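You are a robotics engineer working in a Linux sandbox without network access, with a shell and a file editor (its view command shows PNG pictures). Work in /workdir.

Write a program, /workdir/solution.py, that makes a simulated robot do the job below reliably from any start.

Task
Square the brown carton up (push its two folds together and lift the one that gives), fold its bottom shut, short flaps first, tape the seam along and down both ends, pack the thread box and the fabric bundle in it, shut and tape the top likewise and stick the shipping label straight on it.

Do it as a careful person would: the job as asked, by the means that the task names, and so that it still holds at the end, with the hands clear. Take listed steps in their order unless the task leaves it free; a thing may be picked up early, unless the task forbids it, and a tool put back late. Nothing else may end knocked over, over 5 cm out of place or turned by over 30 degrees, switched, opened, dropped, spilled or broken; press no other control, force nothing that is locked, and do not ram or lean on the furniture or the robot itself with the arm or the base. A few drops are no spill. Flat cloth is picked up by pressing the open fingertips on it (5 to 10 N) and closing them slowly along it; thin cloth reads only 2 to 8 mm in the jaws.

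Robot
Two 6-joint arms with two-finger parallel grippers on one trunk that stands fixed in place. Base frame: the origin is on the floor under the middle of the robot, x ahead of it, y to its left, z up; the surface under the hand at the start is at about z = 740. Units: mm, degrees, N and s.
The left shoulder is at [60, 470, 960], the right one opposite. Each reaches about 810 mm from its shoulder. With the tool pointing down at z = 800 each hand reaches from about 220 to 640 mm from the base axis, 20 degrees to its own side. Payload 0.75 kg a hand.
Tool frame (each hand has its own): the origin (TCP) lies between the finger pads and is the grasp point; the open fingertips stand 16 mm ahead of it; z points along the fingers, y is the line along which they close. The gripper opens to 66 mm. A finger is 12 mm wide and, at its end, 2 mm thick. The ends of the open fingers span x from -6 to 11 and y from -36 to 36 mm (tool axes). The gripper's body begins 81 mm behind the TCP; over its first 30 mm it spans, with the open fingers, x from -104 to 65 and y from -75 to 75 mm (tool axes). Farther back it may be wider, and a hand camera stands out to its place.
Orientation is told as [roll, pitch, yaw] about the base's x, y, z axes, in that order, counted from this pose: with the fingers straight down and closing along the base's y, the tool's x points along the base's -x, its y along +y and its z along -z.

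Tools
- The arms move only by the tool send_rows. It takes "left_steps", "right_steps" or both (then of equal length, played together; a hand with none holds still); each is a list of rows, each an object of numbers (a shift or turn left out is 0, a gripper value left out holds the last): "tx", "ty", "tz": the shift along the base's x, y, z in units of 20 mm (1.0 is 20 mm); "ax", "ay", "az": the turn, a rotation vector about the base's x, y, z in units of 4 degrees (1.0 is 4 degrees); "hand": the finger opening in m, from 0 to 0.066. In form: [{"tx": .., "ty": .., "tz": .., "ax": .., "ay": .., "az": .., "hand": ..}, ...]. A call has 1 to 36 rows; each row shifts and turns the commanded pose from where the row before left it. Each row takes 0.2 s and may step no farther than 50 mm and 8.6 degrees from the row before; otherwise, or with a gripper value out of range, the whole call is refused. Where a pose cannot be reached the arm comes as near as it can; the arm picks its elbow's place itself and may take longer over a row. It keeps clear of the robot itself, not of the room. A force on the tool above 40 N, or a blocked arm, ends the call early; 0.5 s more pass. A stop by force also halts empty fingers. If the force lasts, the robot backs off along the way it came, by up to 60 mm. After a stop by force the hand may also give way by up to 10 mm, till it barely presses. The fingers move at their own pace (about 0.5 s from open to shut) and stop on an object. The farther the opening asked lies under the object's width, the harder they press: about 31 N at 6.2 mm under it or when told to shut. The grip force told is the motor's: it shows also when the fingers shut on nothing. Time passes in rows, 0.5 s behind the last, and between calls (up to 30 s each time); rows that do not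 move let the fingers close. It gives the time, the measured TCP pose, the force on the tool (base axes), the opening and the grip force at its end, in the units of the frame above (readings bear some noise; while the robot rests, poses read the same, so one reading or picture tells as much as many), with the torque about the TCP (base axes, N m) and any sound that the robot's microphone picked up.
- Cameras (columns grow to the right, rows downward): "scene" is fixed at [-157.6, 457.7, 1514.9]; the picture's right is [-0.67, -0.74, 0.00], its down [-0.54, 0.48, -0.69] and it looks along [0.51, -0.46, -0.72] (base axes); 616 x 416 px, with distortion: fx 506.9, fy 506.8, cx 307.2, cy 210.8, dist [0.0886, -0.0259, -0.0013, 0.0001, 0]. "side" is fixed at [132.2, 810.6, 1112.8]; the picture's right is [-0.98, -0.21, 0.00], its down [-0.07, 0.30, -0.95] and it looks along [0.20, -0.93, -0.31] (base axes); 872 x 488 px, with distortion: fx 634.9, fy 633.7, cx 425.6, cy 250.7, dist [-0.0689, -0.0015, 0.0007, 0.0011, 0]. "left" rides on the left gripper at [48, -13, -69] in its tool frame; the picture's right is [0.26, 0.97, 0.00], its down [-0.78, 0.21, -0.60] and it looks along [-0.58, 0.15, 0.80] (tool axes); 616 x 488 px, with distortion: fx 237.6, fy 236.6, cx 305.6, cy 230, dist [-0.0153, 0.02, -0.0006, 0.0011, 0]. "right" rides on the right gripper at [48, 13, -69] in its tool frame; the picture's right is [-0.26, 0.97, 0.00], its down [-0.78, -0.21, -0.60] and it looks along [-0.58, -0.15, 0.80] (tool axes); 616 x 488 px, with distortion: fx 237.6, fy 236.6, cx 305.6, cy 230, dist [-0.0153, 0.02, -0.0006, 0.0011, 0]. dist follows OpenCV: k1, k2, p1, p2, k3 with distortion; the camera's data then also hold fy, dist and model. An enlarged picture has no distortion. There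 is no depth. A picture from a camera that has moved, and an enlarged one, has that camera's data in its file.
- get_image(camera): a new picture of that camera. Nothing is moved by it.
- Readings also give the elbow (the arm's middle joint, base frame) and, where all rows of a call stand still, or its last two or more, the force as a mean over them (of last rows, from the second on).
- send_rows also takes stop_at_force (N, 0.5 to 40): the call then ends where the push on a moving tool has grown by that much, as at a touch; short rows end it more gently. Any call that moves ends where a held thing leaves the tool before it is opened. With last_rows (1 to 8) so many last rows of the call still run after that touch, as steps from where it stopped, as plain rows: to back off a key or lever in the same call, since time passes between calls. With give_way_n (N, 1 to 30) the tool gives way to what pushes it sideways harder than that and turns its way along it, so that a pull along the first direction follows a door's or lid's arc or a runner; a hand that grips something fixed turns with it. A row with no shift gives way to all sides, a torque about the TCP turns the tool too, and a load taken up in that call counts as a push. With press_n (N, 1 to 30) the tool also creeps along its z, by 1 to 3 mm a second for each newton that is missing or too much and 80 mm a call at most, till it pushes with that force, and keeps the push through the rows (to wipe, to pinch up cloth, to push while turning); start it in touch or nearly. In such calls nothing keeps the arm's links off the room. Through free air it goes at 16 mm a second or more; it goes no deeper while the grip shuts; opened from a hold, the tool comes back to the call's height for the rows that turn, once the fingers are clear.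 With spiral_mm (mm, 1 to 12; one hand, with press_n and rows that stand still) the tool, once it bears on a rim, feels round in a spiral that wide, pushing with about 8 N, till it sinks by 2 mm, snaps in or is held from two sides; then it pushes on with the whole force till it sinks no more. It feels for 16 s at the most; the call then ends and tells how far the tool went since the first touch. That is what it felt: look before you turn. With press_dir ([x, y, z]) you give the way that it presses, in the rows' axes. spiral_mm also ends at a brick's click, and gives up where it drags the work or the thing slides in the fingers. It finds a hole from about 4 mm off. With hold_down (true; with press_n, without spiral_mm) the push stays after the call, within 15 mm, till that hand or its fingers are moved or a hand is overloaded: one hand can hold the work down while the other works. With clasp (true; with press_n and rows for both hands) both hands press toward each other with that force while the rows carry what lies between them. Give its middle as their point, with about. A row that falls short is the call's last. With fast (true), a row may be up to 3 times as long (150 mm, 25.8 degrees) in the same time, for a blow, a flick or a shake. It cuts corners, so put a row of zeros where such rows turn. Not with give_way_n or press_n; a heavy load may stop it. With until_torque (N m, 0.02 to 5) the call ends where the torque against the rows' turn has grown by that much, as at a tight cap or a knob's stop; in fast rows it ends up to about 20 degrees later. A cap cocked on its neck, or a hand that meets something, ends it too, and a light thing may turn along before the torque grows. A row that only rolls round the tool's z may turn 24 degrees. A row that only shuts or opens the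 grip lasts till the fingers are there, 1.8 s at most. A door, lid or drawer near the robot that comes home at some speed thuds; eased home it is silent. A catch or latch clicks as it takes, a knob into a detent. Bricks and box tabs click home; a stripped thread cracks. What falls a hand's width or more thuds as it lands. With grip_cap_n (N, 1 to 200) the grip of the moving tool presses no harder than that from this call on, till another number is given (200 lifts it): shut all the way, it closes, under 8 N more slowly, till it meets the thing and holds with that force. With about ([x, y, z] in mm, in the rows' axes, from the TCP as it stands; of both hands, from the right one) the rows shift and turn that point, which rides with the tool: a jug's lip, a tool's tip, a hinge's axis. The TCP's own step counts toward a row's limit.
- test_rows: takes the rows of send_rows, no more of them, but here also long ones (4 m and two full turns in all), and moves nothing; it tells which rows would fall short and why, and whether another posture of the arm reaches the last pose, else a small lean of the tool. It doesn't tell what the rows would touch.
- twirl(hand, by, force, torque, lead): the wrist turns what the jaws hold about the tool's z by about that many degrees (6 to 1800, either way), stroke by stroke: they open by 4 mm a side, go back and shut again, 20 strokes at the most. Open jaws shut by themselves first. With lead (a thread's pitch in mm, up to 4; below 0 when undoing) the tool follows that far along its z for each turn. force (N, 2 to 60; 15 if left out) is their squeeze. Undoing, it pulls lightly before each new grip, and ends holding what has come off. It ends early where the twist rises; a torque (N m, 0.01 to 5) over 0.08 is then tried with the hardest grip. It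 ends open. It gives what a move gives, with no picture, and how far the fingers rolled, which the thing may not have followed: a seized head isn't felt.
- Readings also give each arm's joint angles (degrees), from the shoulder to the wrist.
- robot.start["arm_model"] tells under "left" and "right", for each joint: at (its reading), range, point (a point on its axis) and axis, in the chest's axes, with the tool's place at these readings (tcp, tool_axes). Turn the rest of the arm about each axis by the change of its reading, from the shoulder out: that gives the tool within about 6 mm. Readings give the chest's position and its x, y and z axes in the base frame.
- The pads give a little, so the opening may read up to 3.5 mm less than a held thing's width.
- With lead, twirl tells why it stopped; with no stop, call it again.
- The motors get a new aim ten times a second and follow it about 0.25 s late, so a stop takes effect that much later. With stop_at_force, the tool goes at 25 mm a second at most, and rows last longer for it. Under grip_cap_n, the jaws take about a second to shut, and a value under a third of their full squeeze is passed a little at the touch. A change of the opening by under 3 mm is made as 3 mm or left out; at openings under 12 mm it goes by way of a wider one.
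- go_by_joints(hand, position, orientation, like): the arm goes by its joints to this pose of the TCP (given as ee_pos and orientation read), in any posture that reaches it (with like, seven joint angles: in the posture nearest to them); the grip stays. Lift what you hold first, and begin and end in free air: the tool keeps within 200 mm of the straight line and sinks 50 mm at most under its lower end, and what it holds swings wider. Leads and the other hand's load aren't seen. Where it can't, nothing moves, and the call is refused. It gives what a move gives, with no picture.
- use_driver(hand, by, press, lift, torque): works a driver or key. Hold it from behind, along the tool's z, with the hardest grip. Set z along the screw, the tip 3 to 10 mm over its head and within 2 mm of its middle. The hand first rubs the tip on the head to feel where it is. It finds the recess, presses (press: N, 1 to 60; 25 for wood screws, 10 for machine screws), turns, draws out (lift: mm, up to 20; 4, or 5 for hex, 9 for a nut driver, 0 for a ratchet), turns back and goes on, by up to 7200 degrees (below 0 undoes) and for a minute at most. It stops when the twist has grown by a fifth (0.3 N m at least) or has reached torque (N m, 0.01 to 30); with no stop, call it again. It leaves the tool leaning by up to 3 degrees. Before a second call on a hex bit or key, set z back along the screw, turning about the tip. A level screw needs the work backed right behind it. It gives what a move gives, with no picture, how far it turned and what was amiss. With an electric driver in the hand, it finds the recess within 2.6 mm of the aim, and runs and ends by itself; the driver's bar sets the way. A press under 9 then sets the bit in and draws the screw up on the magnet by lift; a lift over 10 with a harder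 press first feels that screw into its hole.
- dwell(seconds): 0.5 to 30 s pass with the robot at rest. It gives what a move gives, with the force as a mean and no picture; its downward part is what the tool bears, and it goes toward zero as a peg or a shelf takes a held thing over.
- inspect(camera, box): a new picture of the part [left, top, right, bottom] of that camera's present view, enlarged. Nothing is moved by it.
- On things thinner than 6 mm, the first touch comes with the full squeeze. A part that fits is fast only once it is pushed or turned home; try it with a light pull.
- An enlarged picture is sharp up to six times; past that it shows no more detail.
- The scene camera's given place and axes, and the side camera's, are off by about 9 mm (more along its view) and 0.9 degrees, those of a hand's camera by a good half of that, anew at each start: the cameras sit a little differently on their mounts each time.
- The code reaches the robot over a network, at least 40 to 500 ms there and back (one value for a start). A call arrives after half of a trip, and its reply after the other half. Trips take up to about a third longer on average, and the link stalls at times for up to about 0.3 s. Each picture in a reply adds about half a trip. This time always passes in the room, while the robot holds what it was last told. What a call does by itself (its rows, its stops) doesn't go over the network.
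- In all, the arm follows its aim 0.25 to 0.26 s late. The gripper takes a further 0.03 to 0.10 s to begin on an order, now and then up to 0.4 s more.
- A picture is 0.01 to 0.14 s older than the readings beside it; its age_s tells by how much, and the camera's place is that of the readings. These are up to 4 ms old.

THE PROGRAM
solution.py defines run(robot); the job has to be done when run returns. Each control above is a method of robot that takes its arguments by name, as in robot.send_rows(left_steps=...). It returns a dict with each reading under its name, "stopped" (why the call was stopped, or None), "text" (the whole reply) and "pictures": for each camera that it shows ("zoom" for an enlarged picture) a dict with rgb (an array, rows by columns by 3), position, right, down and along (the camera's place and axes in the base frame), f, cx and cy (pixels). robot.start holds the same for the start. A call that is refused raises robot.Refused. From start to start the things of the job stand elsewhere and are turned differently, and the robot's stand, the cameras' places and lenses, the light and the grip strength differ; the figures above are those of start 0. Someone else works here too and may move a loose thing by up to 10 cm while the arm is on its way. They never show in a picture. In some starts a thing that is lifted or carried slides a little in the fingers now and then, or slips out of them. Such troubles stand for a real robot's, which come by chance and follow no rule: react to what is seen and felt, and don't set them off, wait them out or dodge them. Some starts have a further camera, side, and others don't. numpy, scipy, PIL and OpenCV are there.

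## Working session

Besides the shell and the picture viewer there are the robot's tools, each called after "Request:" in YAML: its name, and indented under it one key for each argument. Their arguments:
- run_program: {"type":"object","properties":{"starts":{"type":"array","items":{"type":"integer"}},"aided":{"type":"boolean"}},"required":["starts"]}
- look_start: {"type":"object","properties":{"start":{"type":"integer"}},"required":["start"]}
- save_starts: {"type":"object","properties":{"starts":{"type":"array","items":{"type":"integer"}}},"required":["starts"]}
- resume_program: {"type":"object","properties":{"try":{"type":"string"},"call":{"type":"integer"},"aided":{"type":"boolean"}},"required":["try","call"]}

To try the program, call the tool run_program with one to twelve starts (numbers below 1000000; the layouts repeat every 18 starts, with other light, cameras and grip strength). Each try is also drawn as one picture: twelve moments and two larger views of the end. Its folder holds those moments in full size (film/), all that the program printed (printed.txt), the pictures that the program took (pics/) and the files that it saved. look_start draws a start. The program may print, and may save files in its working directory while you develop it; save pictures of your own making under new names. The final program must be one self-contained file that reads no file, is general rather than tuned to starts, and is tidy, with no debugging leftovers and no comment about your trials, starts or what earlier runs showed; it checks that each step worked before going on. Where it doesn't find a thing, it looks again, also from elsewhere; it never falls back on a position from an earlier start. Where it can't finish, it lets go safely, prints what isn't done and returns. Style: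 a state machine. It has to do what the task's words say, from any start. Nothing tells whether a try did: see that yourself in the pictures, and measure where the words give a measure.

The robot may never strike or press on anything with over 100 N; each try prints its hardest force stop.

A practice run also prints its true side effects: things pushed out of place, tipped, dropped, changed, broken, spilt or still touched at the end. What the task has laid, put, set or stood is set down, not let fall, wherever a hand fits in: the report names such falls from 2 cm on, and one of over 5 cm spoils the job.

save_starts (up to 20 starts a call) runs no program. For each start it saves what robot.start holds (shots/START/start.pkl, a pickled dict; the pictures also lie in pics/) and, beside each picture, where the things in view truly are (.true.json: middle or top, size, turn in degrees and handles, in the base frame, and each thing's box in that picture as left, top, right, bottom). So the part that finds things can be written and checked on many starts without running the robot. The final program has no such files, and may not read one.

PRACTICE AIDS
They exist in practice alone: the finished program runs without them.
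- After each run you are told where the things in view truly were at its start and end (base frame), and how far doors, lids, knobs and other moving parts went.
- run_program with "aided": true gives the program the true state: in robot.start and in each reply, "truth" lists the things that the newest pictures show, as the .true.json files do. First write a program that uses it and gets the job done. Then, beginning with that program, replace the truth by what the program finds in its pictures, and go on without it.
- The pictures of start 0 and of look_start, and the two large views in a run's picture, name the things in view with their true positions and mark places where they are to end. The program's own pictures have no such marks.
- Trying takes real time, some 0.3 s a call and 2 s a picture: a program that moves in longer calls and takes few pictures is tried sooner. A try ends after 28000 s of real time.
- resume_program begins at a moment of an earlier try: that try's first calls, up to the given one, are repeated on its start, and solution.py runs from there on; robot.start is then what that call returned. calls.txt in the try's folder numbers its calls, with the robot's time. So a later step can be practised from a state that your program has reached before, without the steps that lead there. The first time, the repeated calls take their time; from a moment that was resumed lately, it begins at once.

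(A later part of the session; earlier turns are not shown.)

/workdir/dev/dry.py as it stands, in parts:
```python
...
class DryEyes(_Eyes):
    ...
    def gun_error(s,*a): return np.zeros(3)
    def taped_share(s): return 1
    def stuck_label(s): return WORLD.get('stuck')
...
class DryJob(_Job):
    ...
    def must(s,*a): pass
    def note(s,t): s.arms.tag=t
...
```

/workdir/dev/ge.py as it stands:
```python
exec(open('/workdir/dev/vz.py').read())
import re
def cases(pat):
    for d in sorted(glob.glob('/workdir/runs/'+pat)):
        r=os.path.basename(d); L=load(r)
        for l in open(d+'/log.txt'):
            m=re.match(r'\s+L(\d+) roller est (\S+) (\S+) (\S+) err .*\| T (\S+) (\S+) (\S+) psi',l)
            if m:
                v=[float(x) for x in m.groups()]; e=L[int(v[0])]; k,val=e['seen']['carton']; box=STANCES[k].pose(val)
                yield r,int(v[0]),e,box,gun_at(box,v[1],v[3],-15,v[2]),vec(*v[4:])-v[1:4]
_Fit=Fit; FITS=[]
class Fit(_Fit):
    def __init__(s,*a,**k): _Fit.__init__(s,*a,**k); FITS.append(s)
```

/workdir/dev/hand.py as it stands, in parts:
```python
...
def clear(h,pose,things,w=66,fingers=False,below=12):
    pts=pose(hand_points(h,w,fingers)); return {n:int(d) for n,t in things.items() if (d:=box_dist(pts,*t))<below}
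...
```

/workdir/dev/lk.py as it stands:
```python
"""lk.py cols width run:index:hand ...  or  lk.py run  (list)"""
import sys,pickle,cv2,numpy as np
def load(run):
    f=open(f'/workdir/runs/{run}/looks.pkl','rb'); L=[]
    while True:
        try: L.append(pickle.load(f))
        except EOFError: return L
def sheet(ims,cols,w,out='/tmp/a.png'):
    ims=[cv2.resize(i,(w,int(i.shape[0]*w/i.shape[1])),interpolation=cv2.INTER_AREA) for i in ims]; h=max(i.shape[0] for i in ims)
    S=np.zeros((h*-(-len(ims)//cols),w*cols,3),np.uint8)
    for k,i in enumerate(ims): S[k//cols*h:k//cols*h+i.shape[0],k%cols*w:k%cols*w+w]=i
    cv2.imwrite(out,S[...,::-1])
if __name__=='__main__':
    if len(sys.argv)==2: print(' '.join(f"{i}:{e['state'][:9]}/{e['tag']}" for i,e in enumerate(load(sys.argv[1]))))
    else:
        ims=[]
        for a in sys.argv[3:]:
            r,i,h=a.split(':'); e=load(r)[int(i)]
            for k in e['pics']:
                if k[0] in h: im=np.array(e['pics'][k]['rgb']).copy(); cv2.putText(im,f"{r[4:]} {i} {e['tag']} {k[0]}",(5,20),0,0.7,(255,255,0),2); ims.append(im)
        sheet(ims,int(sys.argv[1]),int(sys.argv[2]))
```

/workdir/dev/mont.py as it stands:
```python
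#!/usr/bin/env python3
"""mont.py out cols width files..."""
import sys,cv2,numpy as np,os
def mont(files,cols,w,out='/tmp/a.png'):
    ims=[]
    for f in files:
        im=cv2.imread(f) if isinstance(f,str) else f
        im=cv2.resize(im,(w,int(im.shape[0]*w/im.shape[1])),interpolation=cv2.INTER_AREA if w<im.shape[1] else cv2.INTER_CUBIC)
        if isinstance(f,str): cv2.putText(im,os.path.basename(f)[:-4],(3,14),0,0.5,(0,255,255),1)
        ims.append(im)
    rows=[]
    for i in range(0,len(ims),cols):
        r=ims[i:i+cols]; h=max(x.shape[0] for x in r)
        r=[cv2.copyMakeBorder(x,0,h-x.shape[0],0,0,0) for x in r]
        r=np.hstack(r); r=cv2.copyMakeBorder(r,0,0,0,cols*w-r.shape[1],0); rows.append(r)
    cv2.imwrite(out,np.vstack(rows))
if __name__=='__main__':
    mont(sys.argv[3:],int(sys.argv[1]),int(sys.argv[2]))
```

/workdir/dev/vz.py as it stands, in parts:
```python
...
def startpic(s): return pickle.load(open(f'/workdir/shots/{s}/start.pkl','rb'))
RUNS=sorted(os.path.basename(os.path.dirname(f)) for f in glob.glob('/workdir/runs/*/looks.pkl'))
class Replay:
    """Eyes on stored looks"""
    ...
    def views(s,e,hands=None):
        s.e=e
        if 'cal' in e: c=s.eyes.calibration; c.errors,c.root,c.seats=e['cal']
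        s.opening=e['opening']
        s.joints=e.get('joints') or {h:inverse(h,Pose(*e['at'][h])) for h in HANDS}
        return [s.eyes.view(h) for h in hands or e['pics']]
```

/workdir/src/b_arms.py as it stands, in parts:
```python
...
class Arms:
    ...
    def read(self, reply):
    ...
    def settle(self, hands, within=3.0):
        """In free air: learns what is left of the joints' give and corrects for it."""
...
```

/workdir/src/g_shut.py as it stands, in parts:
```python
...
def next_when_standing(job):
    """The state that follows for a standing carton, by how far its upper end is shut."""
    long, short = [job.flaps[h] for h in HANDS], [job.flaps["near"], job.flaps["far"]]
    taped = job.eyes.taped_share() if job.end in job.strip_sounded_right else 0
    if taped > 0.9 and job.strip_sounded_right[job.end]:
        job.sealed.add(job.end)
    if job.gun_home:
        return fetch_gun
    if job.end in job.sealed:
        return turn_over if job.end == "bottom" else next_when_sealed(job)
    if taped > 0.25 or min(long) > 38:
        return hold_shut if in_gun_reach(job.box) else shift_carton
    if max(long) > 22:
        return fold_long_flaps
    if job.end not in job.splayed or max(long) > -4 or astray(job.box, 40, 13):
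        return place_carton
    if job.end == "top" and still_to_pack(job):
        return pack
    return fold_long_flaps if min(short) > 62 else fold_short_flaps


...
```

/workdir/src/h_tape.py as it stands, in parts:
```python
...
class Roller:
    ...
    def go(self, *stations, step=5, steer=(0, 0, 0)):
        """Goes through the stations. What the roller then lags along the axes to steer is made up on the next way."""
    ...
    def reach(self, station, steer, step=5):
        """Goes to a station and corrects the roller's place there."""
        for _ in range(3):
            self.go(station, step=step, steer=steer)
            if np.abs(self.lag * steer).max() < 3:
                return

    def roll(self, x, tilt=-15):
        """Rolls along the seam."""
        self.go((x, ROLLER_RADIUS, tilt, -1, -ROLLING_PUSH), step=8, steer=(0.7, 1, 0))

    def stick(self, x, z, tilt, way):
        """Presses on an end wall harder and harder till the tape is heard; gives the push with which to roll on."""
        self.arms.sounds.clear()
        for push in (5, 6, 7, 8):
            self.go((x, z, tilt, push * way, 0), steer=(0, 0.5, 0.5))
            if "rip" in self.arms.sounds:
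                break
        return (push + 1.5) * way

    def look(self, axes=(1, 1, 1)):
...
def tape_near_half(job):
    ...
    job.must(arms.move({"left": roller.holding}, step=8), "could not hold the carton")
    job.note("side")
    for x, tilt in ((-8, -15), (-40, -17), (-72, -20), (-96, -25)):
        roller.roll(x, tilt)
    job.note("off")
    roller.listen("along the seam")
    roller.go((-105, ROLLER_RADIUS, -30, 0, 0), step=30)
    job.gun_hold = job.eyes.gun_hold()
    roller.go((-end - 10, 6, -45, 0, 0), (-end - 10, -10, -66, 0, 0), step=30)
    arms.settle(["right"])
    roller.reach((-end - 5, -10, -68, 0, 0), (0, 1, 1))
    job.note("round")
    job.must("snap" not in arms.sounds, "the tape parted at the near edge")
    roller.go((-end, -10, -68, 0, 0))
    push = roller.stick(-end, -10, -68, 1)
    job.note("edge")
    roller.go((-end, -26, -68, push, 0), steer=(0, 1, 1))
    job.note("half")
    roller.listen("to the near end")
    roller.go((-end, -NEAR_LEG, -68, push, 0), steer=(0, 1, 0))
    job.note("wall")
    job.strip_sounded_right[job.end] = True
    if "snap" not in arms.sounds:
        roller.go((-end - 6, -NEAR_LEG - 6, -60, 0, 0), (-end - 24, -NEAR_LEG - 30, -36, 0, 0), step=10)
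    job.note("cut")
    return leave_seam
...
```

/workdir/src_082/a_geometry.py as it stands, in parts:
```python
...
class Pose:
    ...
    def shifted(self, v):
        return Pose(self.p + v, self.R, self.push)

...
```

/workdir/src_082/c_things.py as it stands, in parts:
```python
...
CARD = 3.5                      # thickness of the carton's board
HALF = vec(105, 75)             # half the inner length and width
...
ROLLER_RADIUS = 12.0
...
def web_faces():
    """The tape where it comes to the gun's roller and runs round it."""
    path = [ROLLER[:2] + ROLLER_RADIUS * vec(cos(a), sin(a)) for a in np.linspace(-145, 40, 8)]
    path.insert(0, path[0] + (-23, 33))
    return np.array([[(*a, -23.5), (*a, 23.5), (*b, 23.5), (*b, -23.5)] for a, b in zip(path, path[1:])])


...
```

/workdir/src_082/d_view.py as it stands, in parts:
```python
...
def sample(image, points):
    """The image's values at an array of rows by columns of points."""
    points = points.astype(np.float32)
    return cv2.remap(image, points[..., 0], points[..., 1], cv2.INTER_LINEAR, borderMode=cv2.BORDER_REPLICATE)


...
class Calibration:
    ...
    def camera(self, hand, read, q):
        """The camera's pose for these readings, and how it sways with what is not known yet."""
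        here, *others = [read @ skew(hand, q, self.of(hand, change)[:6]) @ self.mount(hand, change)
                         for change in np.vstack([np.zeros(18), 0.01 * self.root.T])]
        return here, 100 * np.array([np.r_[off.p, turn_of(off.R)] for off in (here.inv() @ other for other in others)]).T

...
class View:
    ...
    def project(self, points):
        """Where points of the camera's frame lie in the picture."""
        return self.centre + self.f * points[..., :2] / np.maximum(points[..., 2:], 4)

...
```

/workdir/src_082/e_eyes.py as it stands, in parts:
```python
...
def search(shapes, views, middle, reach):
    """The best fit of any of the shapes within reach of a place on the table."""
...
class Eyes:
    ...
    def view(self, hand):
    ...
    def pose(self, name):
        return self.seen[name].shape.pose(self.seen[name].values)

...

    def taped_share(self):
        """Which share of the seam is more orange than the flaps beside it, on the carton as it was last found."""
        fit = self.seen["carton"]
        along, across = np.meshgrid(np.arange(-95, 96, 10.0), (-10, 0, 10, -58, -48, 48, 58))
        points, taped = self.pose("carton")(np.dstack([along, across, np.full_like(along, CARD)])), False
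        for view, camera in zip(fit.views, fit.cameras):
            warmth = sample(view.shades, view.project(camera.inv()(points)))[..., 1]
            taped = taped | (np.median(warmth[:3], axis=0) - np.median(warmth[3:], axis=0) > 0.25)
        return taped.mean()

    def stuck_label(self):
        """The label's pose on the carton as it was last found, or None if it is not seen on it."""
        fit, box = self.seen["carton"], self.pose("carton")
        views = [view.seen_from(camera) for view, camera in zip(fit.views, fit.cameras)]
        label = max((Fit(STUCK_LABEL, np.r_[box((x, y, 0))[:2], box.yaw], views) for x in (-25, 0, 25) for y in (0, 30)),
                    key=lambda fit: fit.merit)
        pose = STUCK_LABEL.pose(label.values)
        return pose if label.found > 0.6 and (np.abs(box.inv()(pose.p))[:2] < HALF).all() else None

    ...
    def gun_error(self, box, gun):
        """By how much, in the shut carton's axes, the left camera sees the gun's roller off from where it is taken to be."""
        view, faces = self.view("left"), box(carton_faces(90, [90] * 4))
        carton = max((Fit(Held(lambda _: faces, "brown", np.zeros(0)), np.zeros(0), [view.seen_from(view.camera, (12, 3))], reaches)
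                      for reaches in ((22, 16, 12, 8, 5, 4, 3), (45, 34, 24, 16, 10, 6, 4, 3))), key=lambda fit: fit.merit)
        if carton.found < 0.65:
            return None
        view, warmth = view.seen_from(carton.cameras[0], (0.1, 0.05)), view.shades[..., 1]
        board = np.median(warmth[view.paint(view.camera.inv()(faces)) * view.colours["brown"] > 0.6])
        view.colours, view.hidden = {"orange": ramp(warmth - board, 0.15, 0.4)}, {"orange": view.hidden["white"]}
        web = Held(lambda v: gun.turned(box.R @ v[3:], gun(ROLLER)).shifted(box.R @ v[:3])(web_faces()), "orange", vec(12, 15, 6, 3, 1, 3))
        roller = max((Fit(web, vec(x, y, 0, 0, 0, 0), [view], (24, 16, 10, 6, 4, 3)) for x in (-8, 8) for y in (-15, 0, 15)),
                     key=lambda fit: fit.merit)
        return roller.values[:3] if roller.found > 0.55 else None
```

View /tmp/a.png

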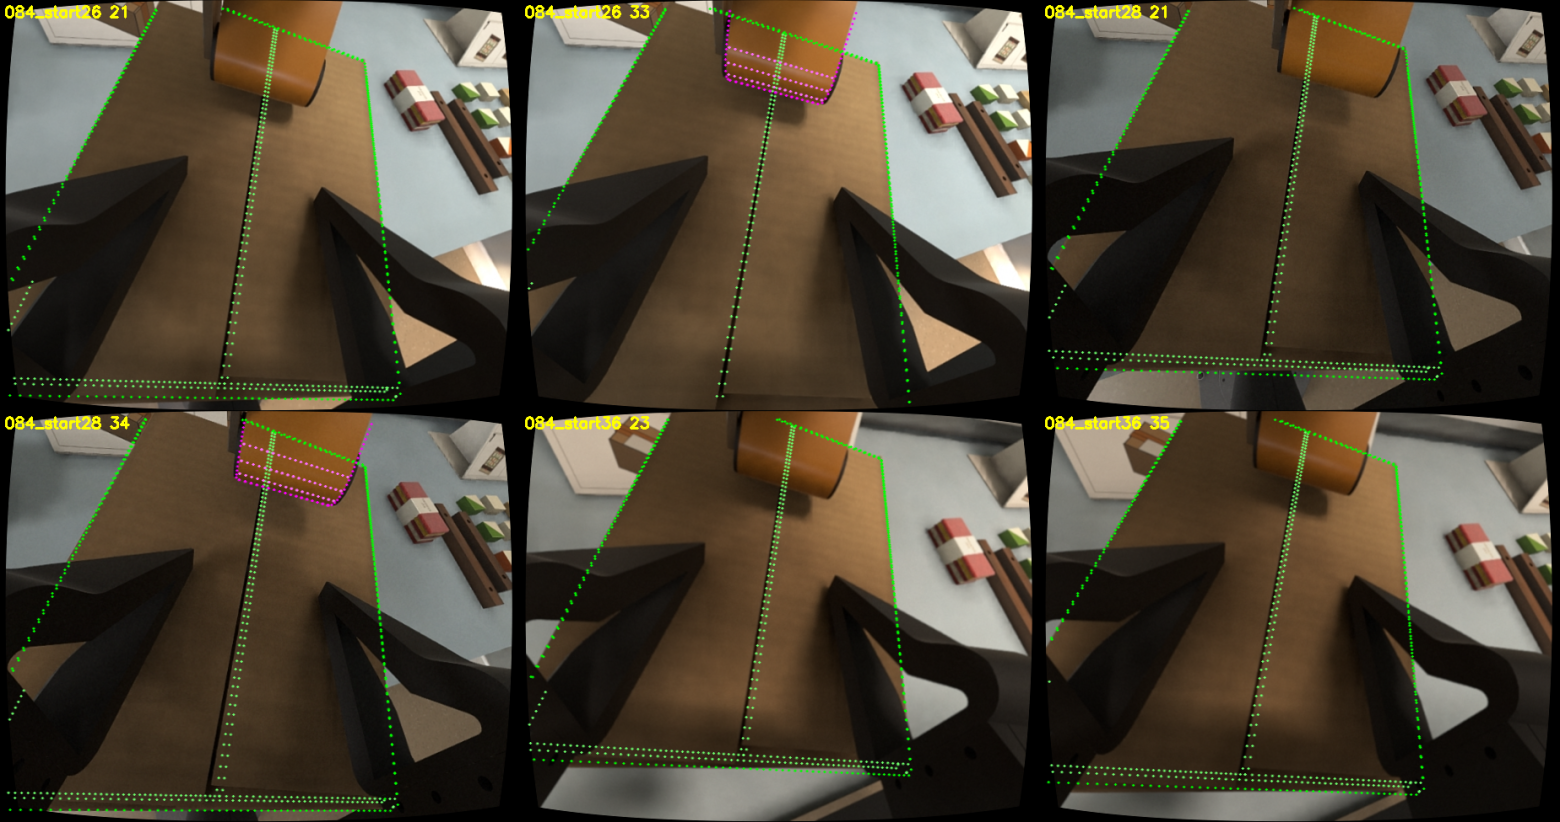

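```bash
cd /workdir && sed -i 's/if carton.found < 0.65:/if carton.found < 0.45:/' src/e_eyes.py && cat > /tmp/t6.py <<'E'
exec(open('/workdir/dev/ge.py').read())
D={'line_up_gun':[],'tape_far_half':[]}
for r,i,e,box,gun,want in cases('08[24]_start*'):
    R=Replay(); R.views(e,[]); FITS.clear(); er=R.eyes.gun_error(box,gun)
    c=max((f for f in FITS if f.shape.colour=='brown'),key=lambda f:f.merit); o=[f for f in FITS if f.shape.colour=='orange']; o=o and max(o,key=lambda f:f.merit)
    if er is None or np.abs(er-want).max()>7.5: print(r,i,e['state'][:6],f'c {c.found:.2f}/{c.sought:.0f}',o and f'o {o.found:.2f}/{o.sought:.0f} {I(o.values[:3])}','want',I(want))
    if er is not None: D[e['state']].append(er-want)
for k,v in D.items(): print(k,len(v),np.mean(v,0),np.std(v,0))
E
python3 /tmp/t6.py; cd runs; for s in 20 22 26 27 28; do echo $s; grep -E '^  (on far|far top|on top|off|edge|half|wall|cut)#' 084_start$s/log.txt | sed 's/#[0-9]* lag.*| T//; s/psi.*box [0-9]* -*[0-9]* [0-9]* -*[0-9]*//' | tr -s ' ' | tr '\n' ';'; echo; done
```

```text
082_start17 24 tape_f c 0.76/165 o 0.87/90 -1 2 6 want -6 -7 0
082_start17 25 tape_f c 0.74/165 o 0.73/83 -10 0 -2 want -8 -9 0
082_start17 55 tape_f c 0.77/181 o 0.91/88 -3 0 8 want -5 -3 -1
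082_start21 29 tape_f c 0.72/171 o 0.82/94 -12 0 -4 want -4 -5 -2
082_start21 59 tape_f c 0.73/175 o 0.72/69 -14 4 -5 want -5 2 -1
082_start24 32 tape_f c 0.73/206 o 0.54/87 -12 0 -6 want -5 -2 -2
082_start24 79 tape_f c 0.74/218 o 0.84/62 5 7 2 want -5 4 -3
082_start24 80 tape_f c 0.71/219 o 0.54/120 -5 -1 -5 want -7 -3 -2
082_start25 25 tape_f c 0.80/178 o 0.58/87 -11 0 -6 want -3 -7 -1
082_start25 58 tape_f c 0.74/183 o 0.90/67 -9 0 -1 want -1 -3 -2
082_start25 70 tape_f c 0.79/158 o 0.83/91 4 -1 6 want -9 -3 -1
082_start25 71 tape_f c 0.79/156 o 0.51/80 -7 1 -3 want -9 0 -1
084_start28 67 tape_f c 0.66/200 o 0.86/64 -5 4 -2 want 3 2 -1
line_up_gun 72 [-3.4  0.5 -0.7] [1.7 2.  0.7]
tape_far_half 47 [-2.2  1.6 -0.4] [4.7 2.9 3.2]
20
 on far 121 -4 -45 rip; far top 122 2 -6 rip rip rip; on top 96 -2 10 rip; off -95 0 11 rip rip rip rip; edge -120 6 -22 rip; half -121 9 -37 rip; wall -121 9 -53 rip; cut -158 15 -86 rip; on far 120 -2 -38 rip; far top 121 3 -10 rip rip; on top 100 5 10 rip; off -98 -2 10 rip rip rip rip; edge -121 13 -19 rip; half -120 14 -37 rip rip; wall -120 18 -51 rip; cut -164 30 -89 rip snap rip;
22
 on far 122 2 -45 rip; far top 122 4 -13 rip rip rip; on top 97 8 10 rip; off -92 -4 10 rip rip rip rip; edge -120 1 -17 rip; half -120 -1 -27 rip rip; wall -120 2 -42 rip; cut -160 2 -79 rip; on far 123 3 -45 rip; far top 121 3 -8 rip rip rip; on top 96 8 10 rip; off -92 0 10 rip rip rip rip; edge -122 1 -19 rip; half -121 -3 -28 rip rip; wall -120 -4 -47 rip; cut -162 5 -82 rip;
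26
 on far 122 0 -43 rip; far top 119 3 -7 rip rip rip; on top 92 -7 10 rip; off -93 -1 10 rip rip rip rip; edge -121 5 -21 rip; half -121 7 -33 rip rip; wall -120 8 -47 rip; cut -158 12 -81 rip; on far 121 -1 -44 rip; far top 121 3 -10 rip rip rip; on top 95 4 10 rip; off -92 2 10 rip rip rip rip; edge -92 -9 17 ; half -83 -3 11 rip; wall -75 1 12 ; cut -78 12 9 rip;
27
 on far 123 -2 -44 rip; far top 121 2 -7 rip rip rip; on top 98 4 10 rip; off -82 -2 11 rip rip rip rip; edge -121 3 -26 rip; half -121 3 -35 rip; wall -120 5 -50 rip; cut -157 10 -83 rip; on far 121 -6 -46 rip; far top 121 -3 -12 rip rip rip; on top 97 -2 10 rip; off -90 4 10 rip rip rip; edge -120 4 -29 rip; half -120 1 -40 rip; wall -120 -1 -59 rip snap rip; cut -120 -1 -59 rip snap rip;
28
 on far 123 -5 -40 rip; far top 122 -2 -10 rip rip; on top 97 -6 10 rip; off -91 1 10 rip rip rip rip; edge -121 4 -17 rip; half -121 5 -28 rip rip; wall -121 5 -46 rip; cut -156 6 -82 rip; on far 122 -5 -45 rip; far top 122 2 -11 rip rip rip; on top 99 1 10 rip; off -91 -2 10 rip rip rip rip; edge -121 4 -23 rip; half -121 5 -36 rip; wall -121 7 -56 rip snap rip; cut -121 7 -56 rip snap rip;
```

```bash
cd /workdir/runs && awk '/tape_near_half/{n++} n==2' 084_start26/log.txt | head -22 | cut -c1-170; grep -h -B1 -A1 '^  round' 084_start2[0278]/log.txt | grep -v '^--' | grep -v '^  edge' | cut -c1-140; ls 084_start26/pics | grep zoom | grep png
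```

```text
== tape_near_half # 438 t 938
  side#443 lag 0 1 0 Fl -6 5 23 Fr 6 7 6 | T 11 0 10 psi -14 side 1 box 410 -43 842 -21
  !! 444 ['heardrip']
  !! 445 ['heardrip']
  !! 446 ['heardrip']
  !! 447 ['heardrip']
  off#447 lag -2 0 0 Fl -4 2 24 Fr 0 -4 9 | T -92 2 10 psi -24 side 1 box 410 -43 842 -21 rip rip rip rip
   L67 gun alpha 55 tcp -73 -18 1 centre 311 5 1014 | T [298.0, 2.0, 1014.0]
  round#452 lag -1 -2 0 Fl -2 0 24 Fr 0 4 0 | T -124 -5 0 psi -68 side -1 box 410 -43 842 -21
  edge#457 lag -23 5 -9 Fl -6 4 22 Fr 2 -13 -4 | T -92 -9 17 psi -72 side -2 box 410 -43 842 -21
  !! 458 ['heardrip']
  half#458 lag -31 0 -16 Fl 7 -4 27 Fr 0 -5 5 | T -83 -3 11 psi -77 side -2 box 410 -43 842 -21 rip
  wall#459 lag -34 -2 -11 Fl 6 -4 26 Fr 0 -6 8 | T -75 1 12 psi -83 side -1 box 410 -43 842 -21
  !! 460 ['heardrip']
  cut#460 lag -22 -30 -28 Fl -4 4 24 Fr -2 14 15 | T -78 12 9 psi -58 side 1 box 410 -43 842 -21 rip
== leave_seam # 461 t 979
  !! 464 ['heardsnap']
== return_gun # 464 t 987
  over#469 | l tip 462 53 924 lead -2 1 -6 F 5 -4 -4 g66 | r tip 500 -398 918 lead 0 1 0 F 1 0 -12 g22
  down#471 | l tip 462 53 926 lead -2 1 -8 F 5 -4 -3 g66 | r tip 425 -394 762 lead -2 -1 -6 F 4 -1 3 g22
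  laid#473 | l tip 462 53 927 lead -2 1 -9 F 5 -3 -3 g66 | r tip 415 -394 888 lead 2 -1 -2 F 0 0 -7 g50
== look_at_carton # 473 t 1008
   L28 gun alpha 55 tcp -65 -18 0 centre 275 -7 1090 | T [268.0, -7.0, 1085.0]
  round#229 lag 2 -2 0 Fl 0 0 25 Fr 0 3 0 | T -121 7 -15 psi -69 side 2 box 388 -52 916 -20
  !! 231 ['heardrip']
   L58 gun alpha 53 tcp -63 -18 2 centre 306 5 1022 | T [300.0, 4.0, 1015.0]
  round#435 lag 4 -2 -1 Fl -2 1 24 Fr -2 3 0 | T -123 6 -17 psi -67 side 2 box 415 -38 842 -18
  !! 436 ['heardrip']
   L27 gun alpha 54 tcp -65 -18 -1 centre 291 -15 1087 | T [285.0, -20.0, 1087.0]
  round#203 lag 0 0 -1 Fl 0 -1 24 Fr 2 1 -1 | T -123 -3 -3 psi -68 side 1 box 399 -64 916 -22
  !! 205 ['heardrip']
   L58 gun alpha 55 tcp -72 -18 -3 centre 306 6 1011 | T [299.0, -1.0, 1010.0]
  round#415 lag 0 0 0 Fl -3 2 24 Fr 1 -2 0 | T -125 -4 -7 psi -68 side -2 box 420 -38 842 -15
  !! 417 ['heardrip']
  !! 184 ['heardrip']
  round#186 lag 2 0 0 Fl 2 -1 22 Fr -1 2 1 | T -120 -3 -15 psi -67 side 0 box 406 -54 916 -21 rip
  !! 188 ['heardrip']
   L53 gun alpha 55 tcp -61 -18 2 centre 314 10 1012 | T [310.0, 12.0, 1007.0]
  round#385 lag 1 -1 1 Fl -2 3 23 Fr 0 -3 0 | T -120 8 -16 psi -69 side -0 box 430 -35 842 -16 rip
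  !! 387 ['heardrip']
   L37 gun alpha 55 tcp -63 -18 3 centre 287 2 1087 | T [282.0, -2.0, 1090.0]
  round#263 lag -1 0 2 Fl 1 0 23 Fr 3 -6 -1 | T -123 3 -14 psi -68 side -0 box 395 -54 916 -21
  !! 265 ['heardrip']
   L69 gun alpha 55 tcp -70 -18 0 centre 314 19 1012 | T [309.0, 15.0, 1013.0]
  round#482 lag -1 0 -1 Fl 0 -1 24 Fr 0 0 -1 | T -121 3 -13 psi -68 side -1 box 421 -38 842 -21
  !! 484 ['heardrip']
196_zoom.png
287_zoom.png
513_zoom.png
565_zoom.png
```

```bash
cd /workdir && python3 dev/mont.py x 3 520 runs/084_start26/pics/565_zoom.png $(ls runs/084_start27/pics/*zoom.png | tail -1) $(ls runs/084_start20/pics/*zoom.png | tail -1) $(ls runs/084_start22/pics/*zoom.png | tail -1) $(ls runs/084_start28/pics/*zoom.png | tail -1) $(ls runs/084_start27/pics/*zoom.png | head -1); for s in 26 27; do python3 dev/lk.py 084_start$s | tr ' ' '\n' | tail -12 | tr '\n' ' '; done
```

```text
62:line_up_g/gun_hold 63:line_up_g/gun_error 64:line_up_g/gun_error 65:tape_far_/gun_error 66:tape_far_/gun_error 67:tape_near/gun_hold 68:look_at_c/carton 69:take_labe/label 70:take_labe/label 71:carry_lab/carton 72:look_at_c/carton 73:look_at_c/carton 48:line_up_g/gun_hold 49:line_up_g/gun_error 50:line_up_g/gun_error 51:tape_far_/gun_error 52:tape_far_/gun_error 53:tape_near/gun_hold 54:look_at_c/carton 55:take_labe/label 56:take_labe/label 57:carry_lab/carton 58:look_at_c/carton 59:look_at_c/carton Traceback (most recent call last):
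  File "/workdir/dev/mont.py", line 18, in <module>
    mont(sys.argv[3:],int(sys.argv[1]),int(sys.argv[2]))
                      ~~~^^^^^^^^^^^^^
ValueError: invalid literal for int() with base 10: 'x'
```

View /tmp/a.png

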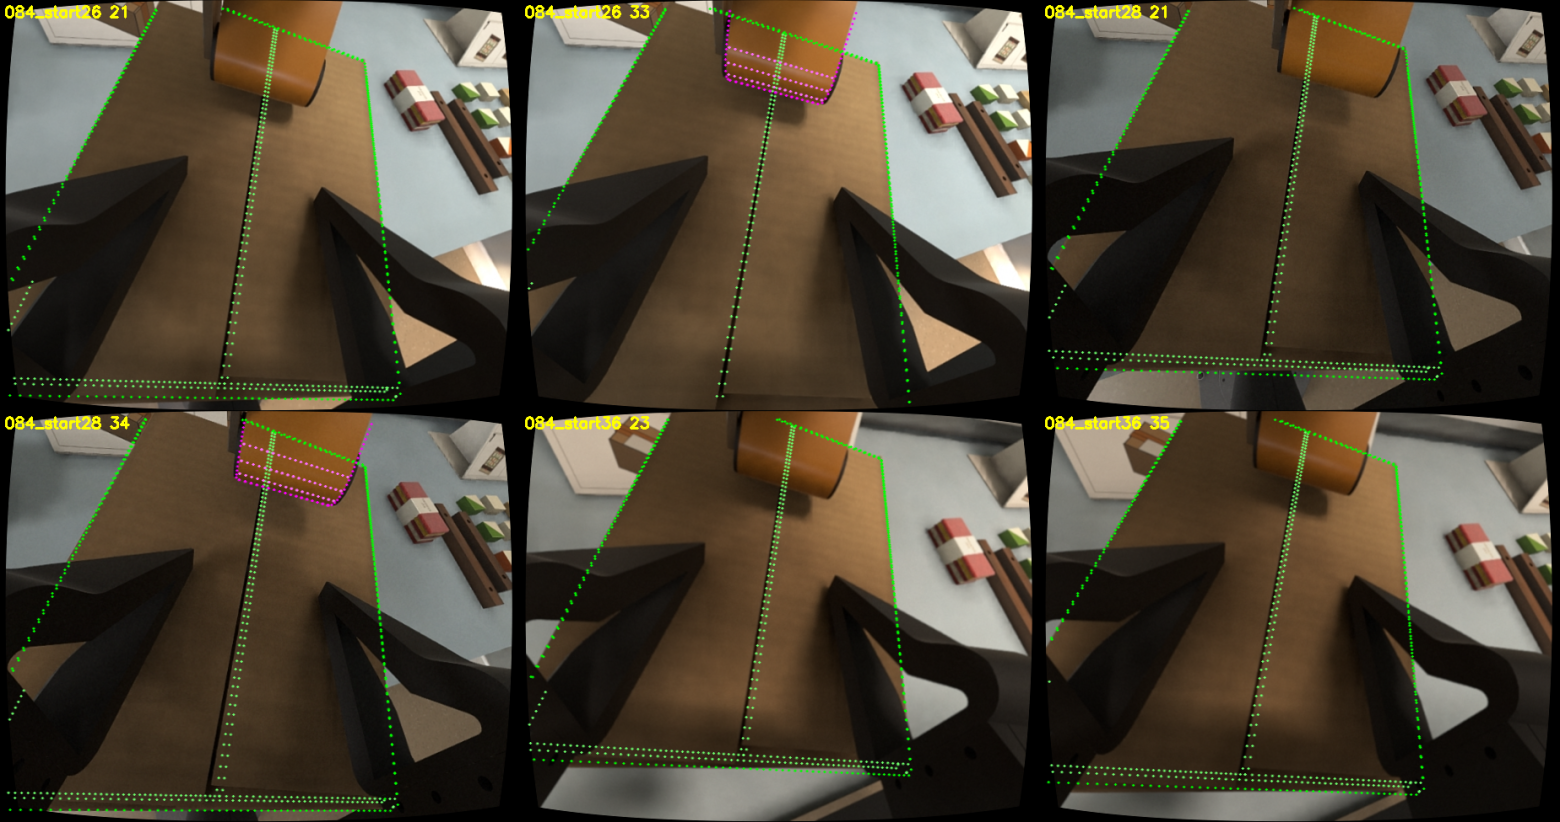

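```bash
cd /workdir && cat > dev/fin.py <<'E'
"""fin.py cols w pattern : the carton as seen after each taping and at the end (left cam unless r)"""
exec(open('/workdir/dev/vz.py').read())
ims=[]; which=sys.argv[4] if len(sys.argv)>4 else 'bte'; hand=sys.argv[5] if len(sys.argv)>5 else 'left'
for d in sorted(glob.glob('/workdir/runs/'+sys.argv[3])):
    r=os.path.basename(d); L=load(r); pick=[]
    after=[i for i,e in enumerate(L) if e['tag']=='carton' and i and L[i-1]['state'].startswith('tape_near')]
    for i in after:
        k=L[i]['seen']['carton'][0]
        if k[0] in which: pick.append(i)
    if 'e' in which: pick.append(len(L)-1)
    for i in pick:
        e=L[i]
        if hand not in e['pics']: continue
        v=Replay().views(e,[hand])[0]; k,val=e['seen']['carton']; c=v.project(v.camera.inv()(STANCES[k].pose(val)((0,0,-35)))).astype(int)
        im=cv2.getRectSubPix(v.rgb,(200,160),(float(c[0]),float(c[1]))); im=cv2.resize(im,None,fx=3,fy=3,interpolation=cv2.INTER_CUBIC)
        im=np.clip(im*(200/np.percentile(im,97)),0,255).astype(np.uint8); cv2.putText(im,f'{r} {i} {k}',(5,25),0,0.9,(255,255,0),2); ims.append(im)
sheet(ims,int(sys.argv[1]),int(sys.argv[2]))
E
python3 dev/fin.py 5 330 '084_start2*' be
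```

```text
(no output)
```

View /tmp/a.png

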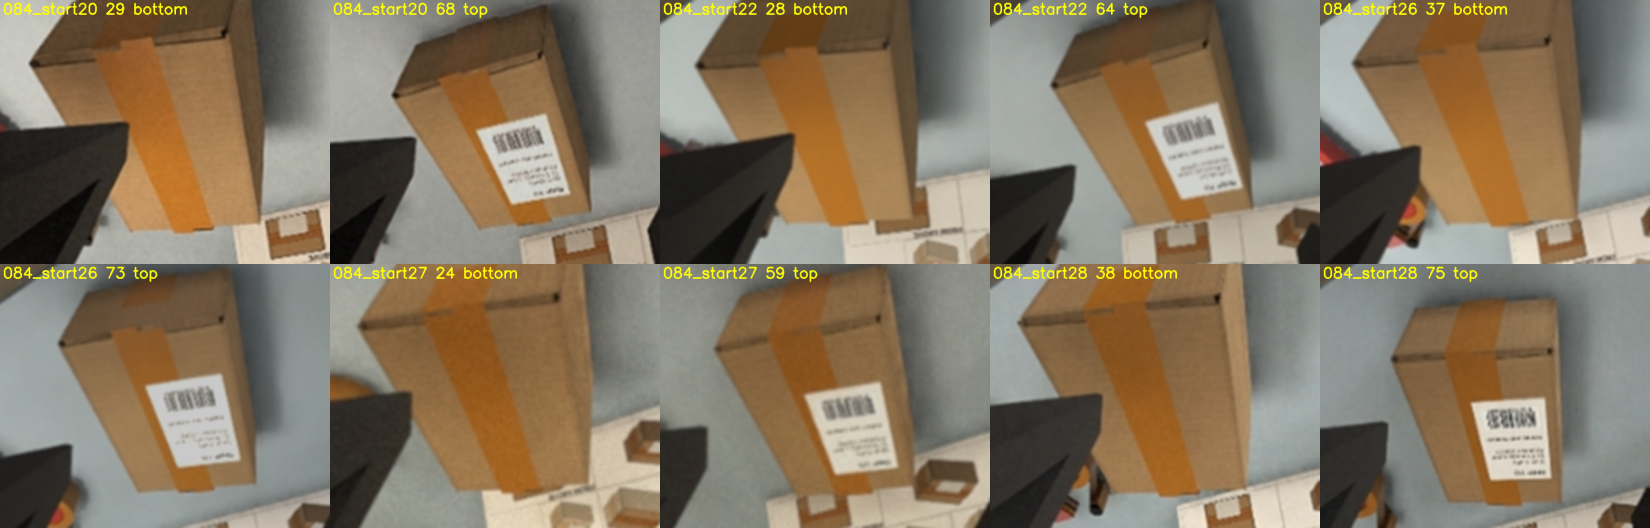

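```bash
cd /workdir && cat > /tmp/t7.py <<'E'
exec(open('/workdir/dev/ge.py').read())
for d in sorted(glob.glob('/workdir/runs/08[124]_start*')):
    r=os.path.basename(d); L=load(r); n=0
    for i,e in enumerate(L):
        if e['tag']=='carton' and e['state']=='look_at_carton' and i and len(e['pics'])==2 and L[i-1]['state'].startswith(('tape_near','tape_seam','return_gun','leave_seam')):
            R=Replay(); V=R.views(e); k,val=e['seen']['carton']
            if k not in('top','bottom'): continue
            f=search([STANCES[k]],V,vec(*val[:2],0),60); box=STANCES[k].pose(f.values); out=[]
            z,y=np.meshgrid((-12,-18,-24,-30,-36,-42),(-10,0,10,-52,-40,40,52))
            P=box(np.dstack([np.full_like(z,-108.5,float),y,z]))
            for v,c in zip(f.views,f.cameras):
                w=sample(v.shades,v.project(c.inv()(P)))[...,1]; out.append(I(100*(np.median(w[:3],0)-np.median(w[3:],0))))
            print(r,i,k[0],' | '.join(out))
E
python3 /tmp/t7.py; cat > /tmp/t6.py <<'E'
exec(open('/workdir/dev/ge.py').read())
C=[c for c in cases('08[24]_start*') if c[2]['state']=='line_up_gun'][::3]
for rad,w in((12,23.5),(13,23.5),(12,24.5),(13,24.5)):
    def web_faces():
        path = [ROLLER[:2] + rad * vec(cos(a), sin(a)) for a in np.linspace(-145, 40, 8)]
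        path.insert(0, path[0] + (-23, 33))
        return np.array([[(*a, -w), (*a, w), (*b, w), (*b, -w)] for a, b in zip(path, path[1:])])
    D=[]
    for r,i,e,box,gun,want in C:
        R=Replay(); R.views(e,[]); er=R.eyes.gun_error(box,gun)
        if er is not None: D.append(er-want)
    print(rad,w,len(D),np.mean(D,0),np.std(D,0))
E
python3 /tmp/t6.py
```

```text
081_start11 22 b 37 36 33 35 34 31 | -2 -5 -3 0 -9 -45
081_start11 48 t 0 0 -3 0 2 4 | 30 22 15 10 6 4
081_start12 28 b 62 60 61 59 59 58 | 20 17 18 16 15 11
081_start12 58 t 0 1 1 1 3 12 | 8 9 9 13 16 17
081_start12 66 t -1 -1 0 0 2 12 | 11 12 14 17 17 20
081_start12 74 t 0 0 0 1 2 11 | 9 11 11 15 16 16
081_start12 82 t 0 0 1 0 2 12 | 9 12 14 16 18 17
081_start14 23 b 68 67 68 67 67 67 | 6 8 9 7 3 -4
081_start14 50 t -1 -1 0 0 0 7 | 11 13 13 13 13 14
081_start14 58 t 0 0 0 0 0 4 | 8 9 8 11 10 11
081_start14 65 t -1 -1 -1 0 0 5 | 5 7 7 7 8 9
081_start3 30 b 1 0 1 0 0 1 | -5 -3 -3 -3 -4 -3
081_start3 38 b 0 0 -1 -1 -2 -1 | -7 -7 -4 1 3 4
081_start3 47 b 23 20 24 21 21 21 | 33 35 33 33 33 32
081_start5 23 b 21 21 20 21 17 23 | 31 32 30 32 30 31
081_start6 28 b 0 1 0 2 0 0 | -21 -20 -18 -19 -21 -21
081_start6 36 b 78 75 76 77 81 76 | -22 -22 -22 -24 -31 -60
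081_start6 63 t 0 1 1 1 13 41 | 13 15 16 18 18 18
081_start6 71 t 1 2 1 2 11 39 | 16 18 20 20 19 17
081_start6 79 t -1 -1 -2 0 10 38 | 16 19 18 18 19 17
081_start6 87 t 1 0 1 3 13 44 | 17 18 17 15 14 14
081_start9 22 b 60 60 59 58 58 56 | 15 14 14 15 7 1
081_start9 49 t 53 54 53 51 50 48 | 40 28 24 18 13 13
081_start9 57 t 55 54 52 51 50 48 | 36 27 23 17 15 14
081_start9 66 t 56 54 52 53 51 50 | 38 27 23 17 13 13
081_start9 74 t 55 53 52 51 51 49 | 35 27 19 15 14 11
082_start17 27 b 70 69 68 70 70 68 | 13 10 11 11 3 -5
082_start17 59 t 43 43 43 41 39 38 | 38 28 21 14 9 9
082_start17 71 t 44 44 42 42 41 39 | 36 25 19 12 8 6
082_start19 34 b 68 66 66 65 66 65 | 20 16 17 19 11 1
082_start19 65 t 76 78 76 75 75 73 | 35 24 14 9 7 3
082_start21 31 b 71 71 70 70 71 69 | 12 14 15 13 11 2
082_start21 62 t 57 56 55 55 54 51 | 36 27 18 12 11 7
082_start23 43 b 64 64 63 67 64 62 | 11 10 10 13 11 0
082_start23 77 t 33 31 32 32 32 29 | 35 23 11 6 2 1
082_start24 34 b 79 78 77 76 76 78 | 22 19 21 23 20 15
082_start24 69 t 84 84 83 81 79 81 | 43 31 26 18 14 12
082_start25 27 b 71 70 69 68 70 70 | 20 20 19 21 20 19
082_start25 62 t 73 72 71 71 73 70 | 34 29 22 20 17 15
082_start25 73 t 72 72 67 70 68 68 | 34 28 22 19 17 17
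084_start20 29 b 40 37 35 32 32 32 | -10 -13 -11 -11 -18 -24
084_start20 59 t 19 16 17 16 17 17 | 17 3 -4 -8 -9 -9
084_start22 28 b 74 74 73 71 73 71 | 2 4 0 2 -3 -10
084_start22 59 t 33 34 33 32 31 29 | 40 25 14 7 4 1
084_start26 37 b 69 70 69 68 68 67 | 8 10 13 12 9 6
084_start26 68 t 0 0 0 0 1 6 | 45 38 27 25 21 17
084_start27 24 b 57 54 59 57 53 55 | 17 16 17 16 15 14
084_start27 54 t 48 49 46 48 48 43 | 20 17 16 16 15 15
084_start28 38 b 80 75 77 76 74 75 | 11 10 10 10 10 3
084_start28 70 t 55 56 52 53 49 49 | 40 28 26 17 13 9
12 23.5 24 [-3.7  0.6 -0.7] [1.5 1.8 0.7]
13 23.5 23 [-2.5  0.7 -0.6] [1.8 1.9 0.7]
12 24.5 24 [-0.6  0.2 -3.1] [1.5 1.7 0.6]
13 24.5 24 [ 0.9  0.2 -3.2] [1.7 1.7 0.8]
```

```bash
cd /workdir && cat > dev/sub.py <<'E'
def sub(f,a,b):
    f='/workdir/src/'+f; s=open(f).read(); assert s.count(a)==1,(f,a,s.count(a)); open(f,'w').write(s.replace(a,b))
def cut(f,a,b,new):
    f='/workdir/src/'+f; s=open(f).read(); assert s.count(a)==1,(f,a,s.count(a)); i=s.index(a); j=s.index(b,i); open(f,'w').write(s[:i]+new+s[j:])
E
python3 - <<'E'
exec(open('/workdir/dev/sub.py').read())
sub('c_things.py',"ROLLER[:2] + ROLLER_RADIUS * vec(cos(a), sin(a))","ROLLER[:2] + (ROLLER_RADIUS + 1) * vec(cos(a), sin(a))")
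sub('c_things.py',"[(*a, -23.5), (*a, 23.5), (*b, 23.5), (*b, -23.5)]","[(*a, -24), (*a, 24), (*b, 24), (*b, -24)]")
cut('e_eyes.py','    def taped_share(self):','    def stuck_label','''    def taped_shares(self):
        """Which shares of the seam, and of its way down the near end, are more orange than the board beside them."""
        fit, box = self.seen["carton"], self.pose("carton")
        across = vec(-10, 0, 10, -56, -46, 46, 56)[:, None, None] * EY

        def excess(spots, view, camera):
            warmth = sample(view.shades, view.project(camera.inv()(box(spots + across))))[..., 1]
            return np.median(warmth[:3], axis=0) - np.median(warmth[3:], axis=0)

        seam = np.array([(x, 0, CARD) for x in range(-95, 96, 10)])
        leg = np.array([(-HALF[0] - CARD, 0, -depth) for depth in (14, 20, 26, 32)])
        left, right = zip(fit.views, fit.cameras)
        return np.mean(np.maximum(excess(seam, *left), excess(seam, *right)) > 0.25), np.mean(excess(leg, *left) > 0.08)

''')
sub('g_shut.py','''    taped = job.eyes.taped_share() if job.end in job.strip_sounded_right else 0
    if taped > 0.9 and job.strip_sounded_right[job.end]:''','''    along, down = job.eyes.taped_shares() if job.end in job.strip_sounded_right else (0, 0)
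    if min(along, down) > 0.9 and job.strip_sounded_right[job.end]:''')
sub('g_shut.py','if taped > 0.25 or','if along > 0.25 or')
cut('h_tape.py','    roller.go((-end - 10, 6, -45, 0, 0)','    job.note("half")','''    for _ in range(3):
        roller.go((-end - 10, 8, -45, 0, 0), (-end - 10, -12, -66, 0, 0), step=30)
        arms.settle(["right"])
        roller.reach((-end - 5, -12, -68, 0, 0), (0, 1, 1))
        job.note("round")
        job.must("snap" not in arms.sounds, "the tape parted at the near edge")
        roller.go((-end, -12, -68, 0, 0))
        push = roller.stick(-end, -12, -68, 1)
        job.note("edge")
        if roller.lag[0] > -16:
            break
        roller.go((-end + 10, 16, -60, 0, 0), step=12)  # it has climbed back onto the top
        roller.box = roller.box.shifted(-9 * EZ)
    roller.go((-end, -26, -68, push, 0), steer=(0, 1, 1))
    job.must(roller.lag[0] > -22, "the roller is not on the near end")
''')
sub('h_tape.py','''                break
        return (push + 1.5) * way''','''                break
        return (push + 1.5) * way''')
sub('h_tape.py','''            if "rip" in self.arms.sounds:
                break''','''            if "rip" in self.arms.sounds or self.lag[0] * way < -16:
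                break''')
E
sed -i 's/def taped_share(s): return 1/def taped_shares(s): return 1,1/' dev/dry.py; python3 dev/t4.py q | tail -1
grep -E '^== (tape_far_half|look_at_carton|hold_shut|take_gun|line_up_gun)' runs/084_start26/log.txt | tail -8
```

```text
None []
== look_at_carton # 353 t 757
== look_at_carton # 368 t 790
== take_gun # 394 t 858
== line_up_gun # 406 t 888
== tape_far_half # 418 t 908
== look_at_carton # 473 t 1008
== look_at_carton # 500 t 1071
== look_at_carton # 512 t 1115
```

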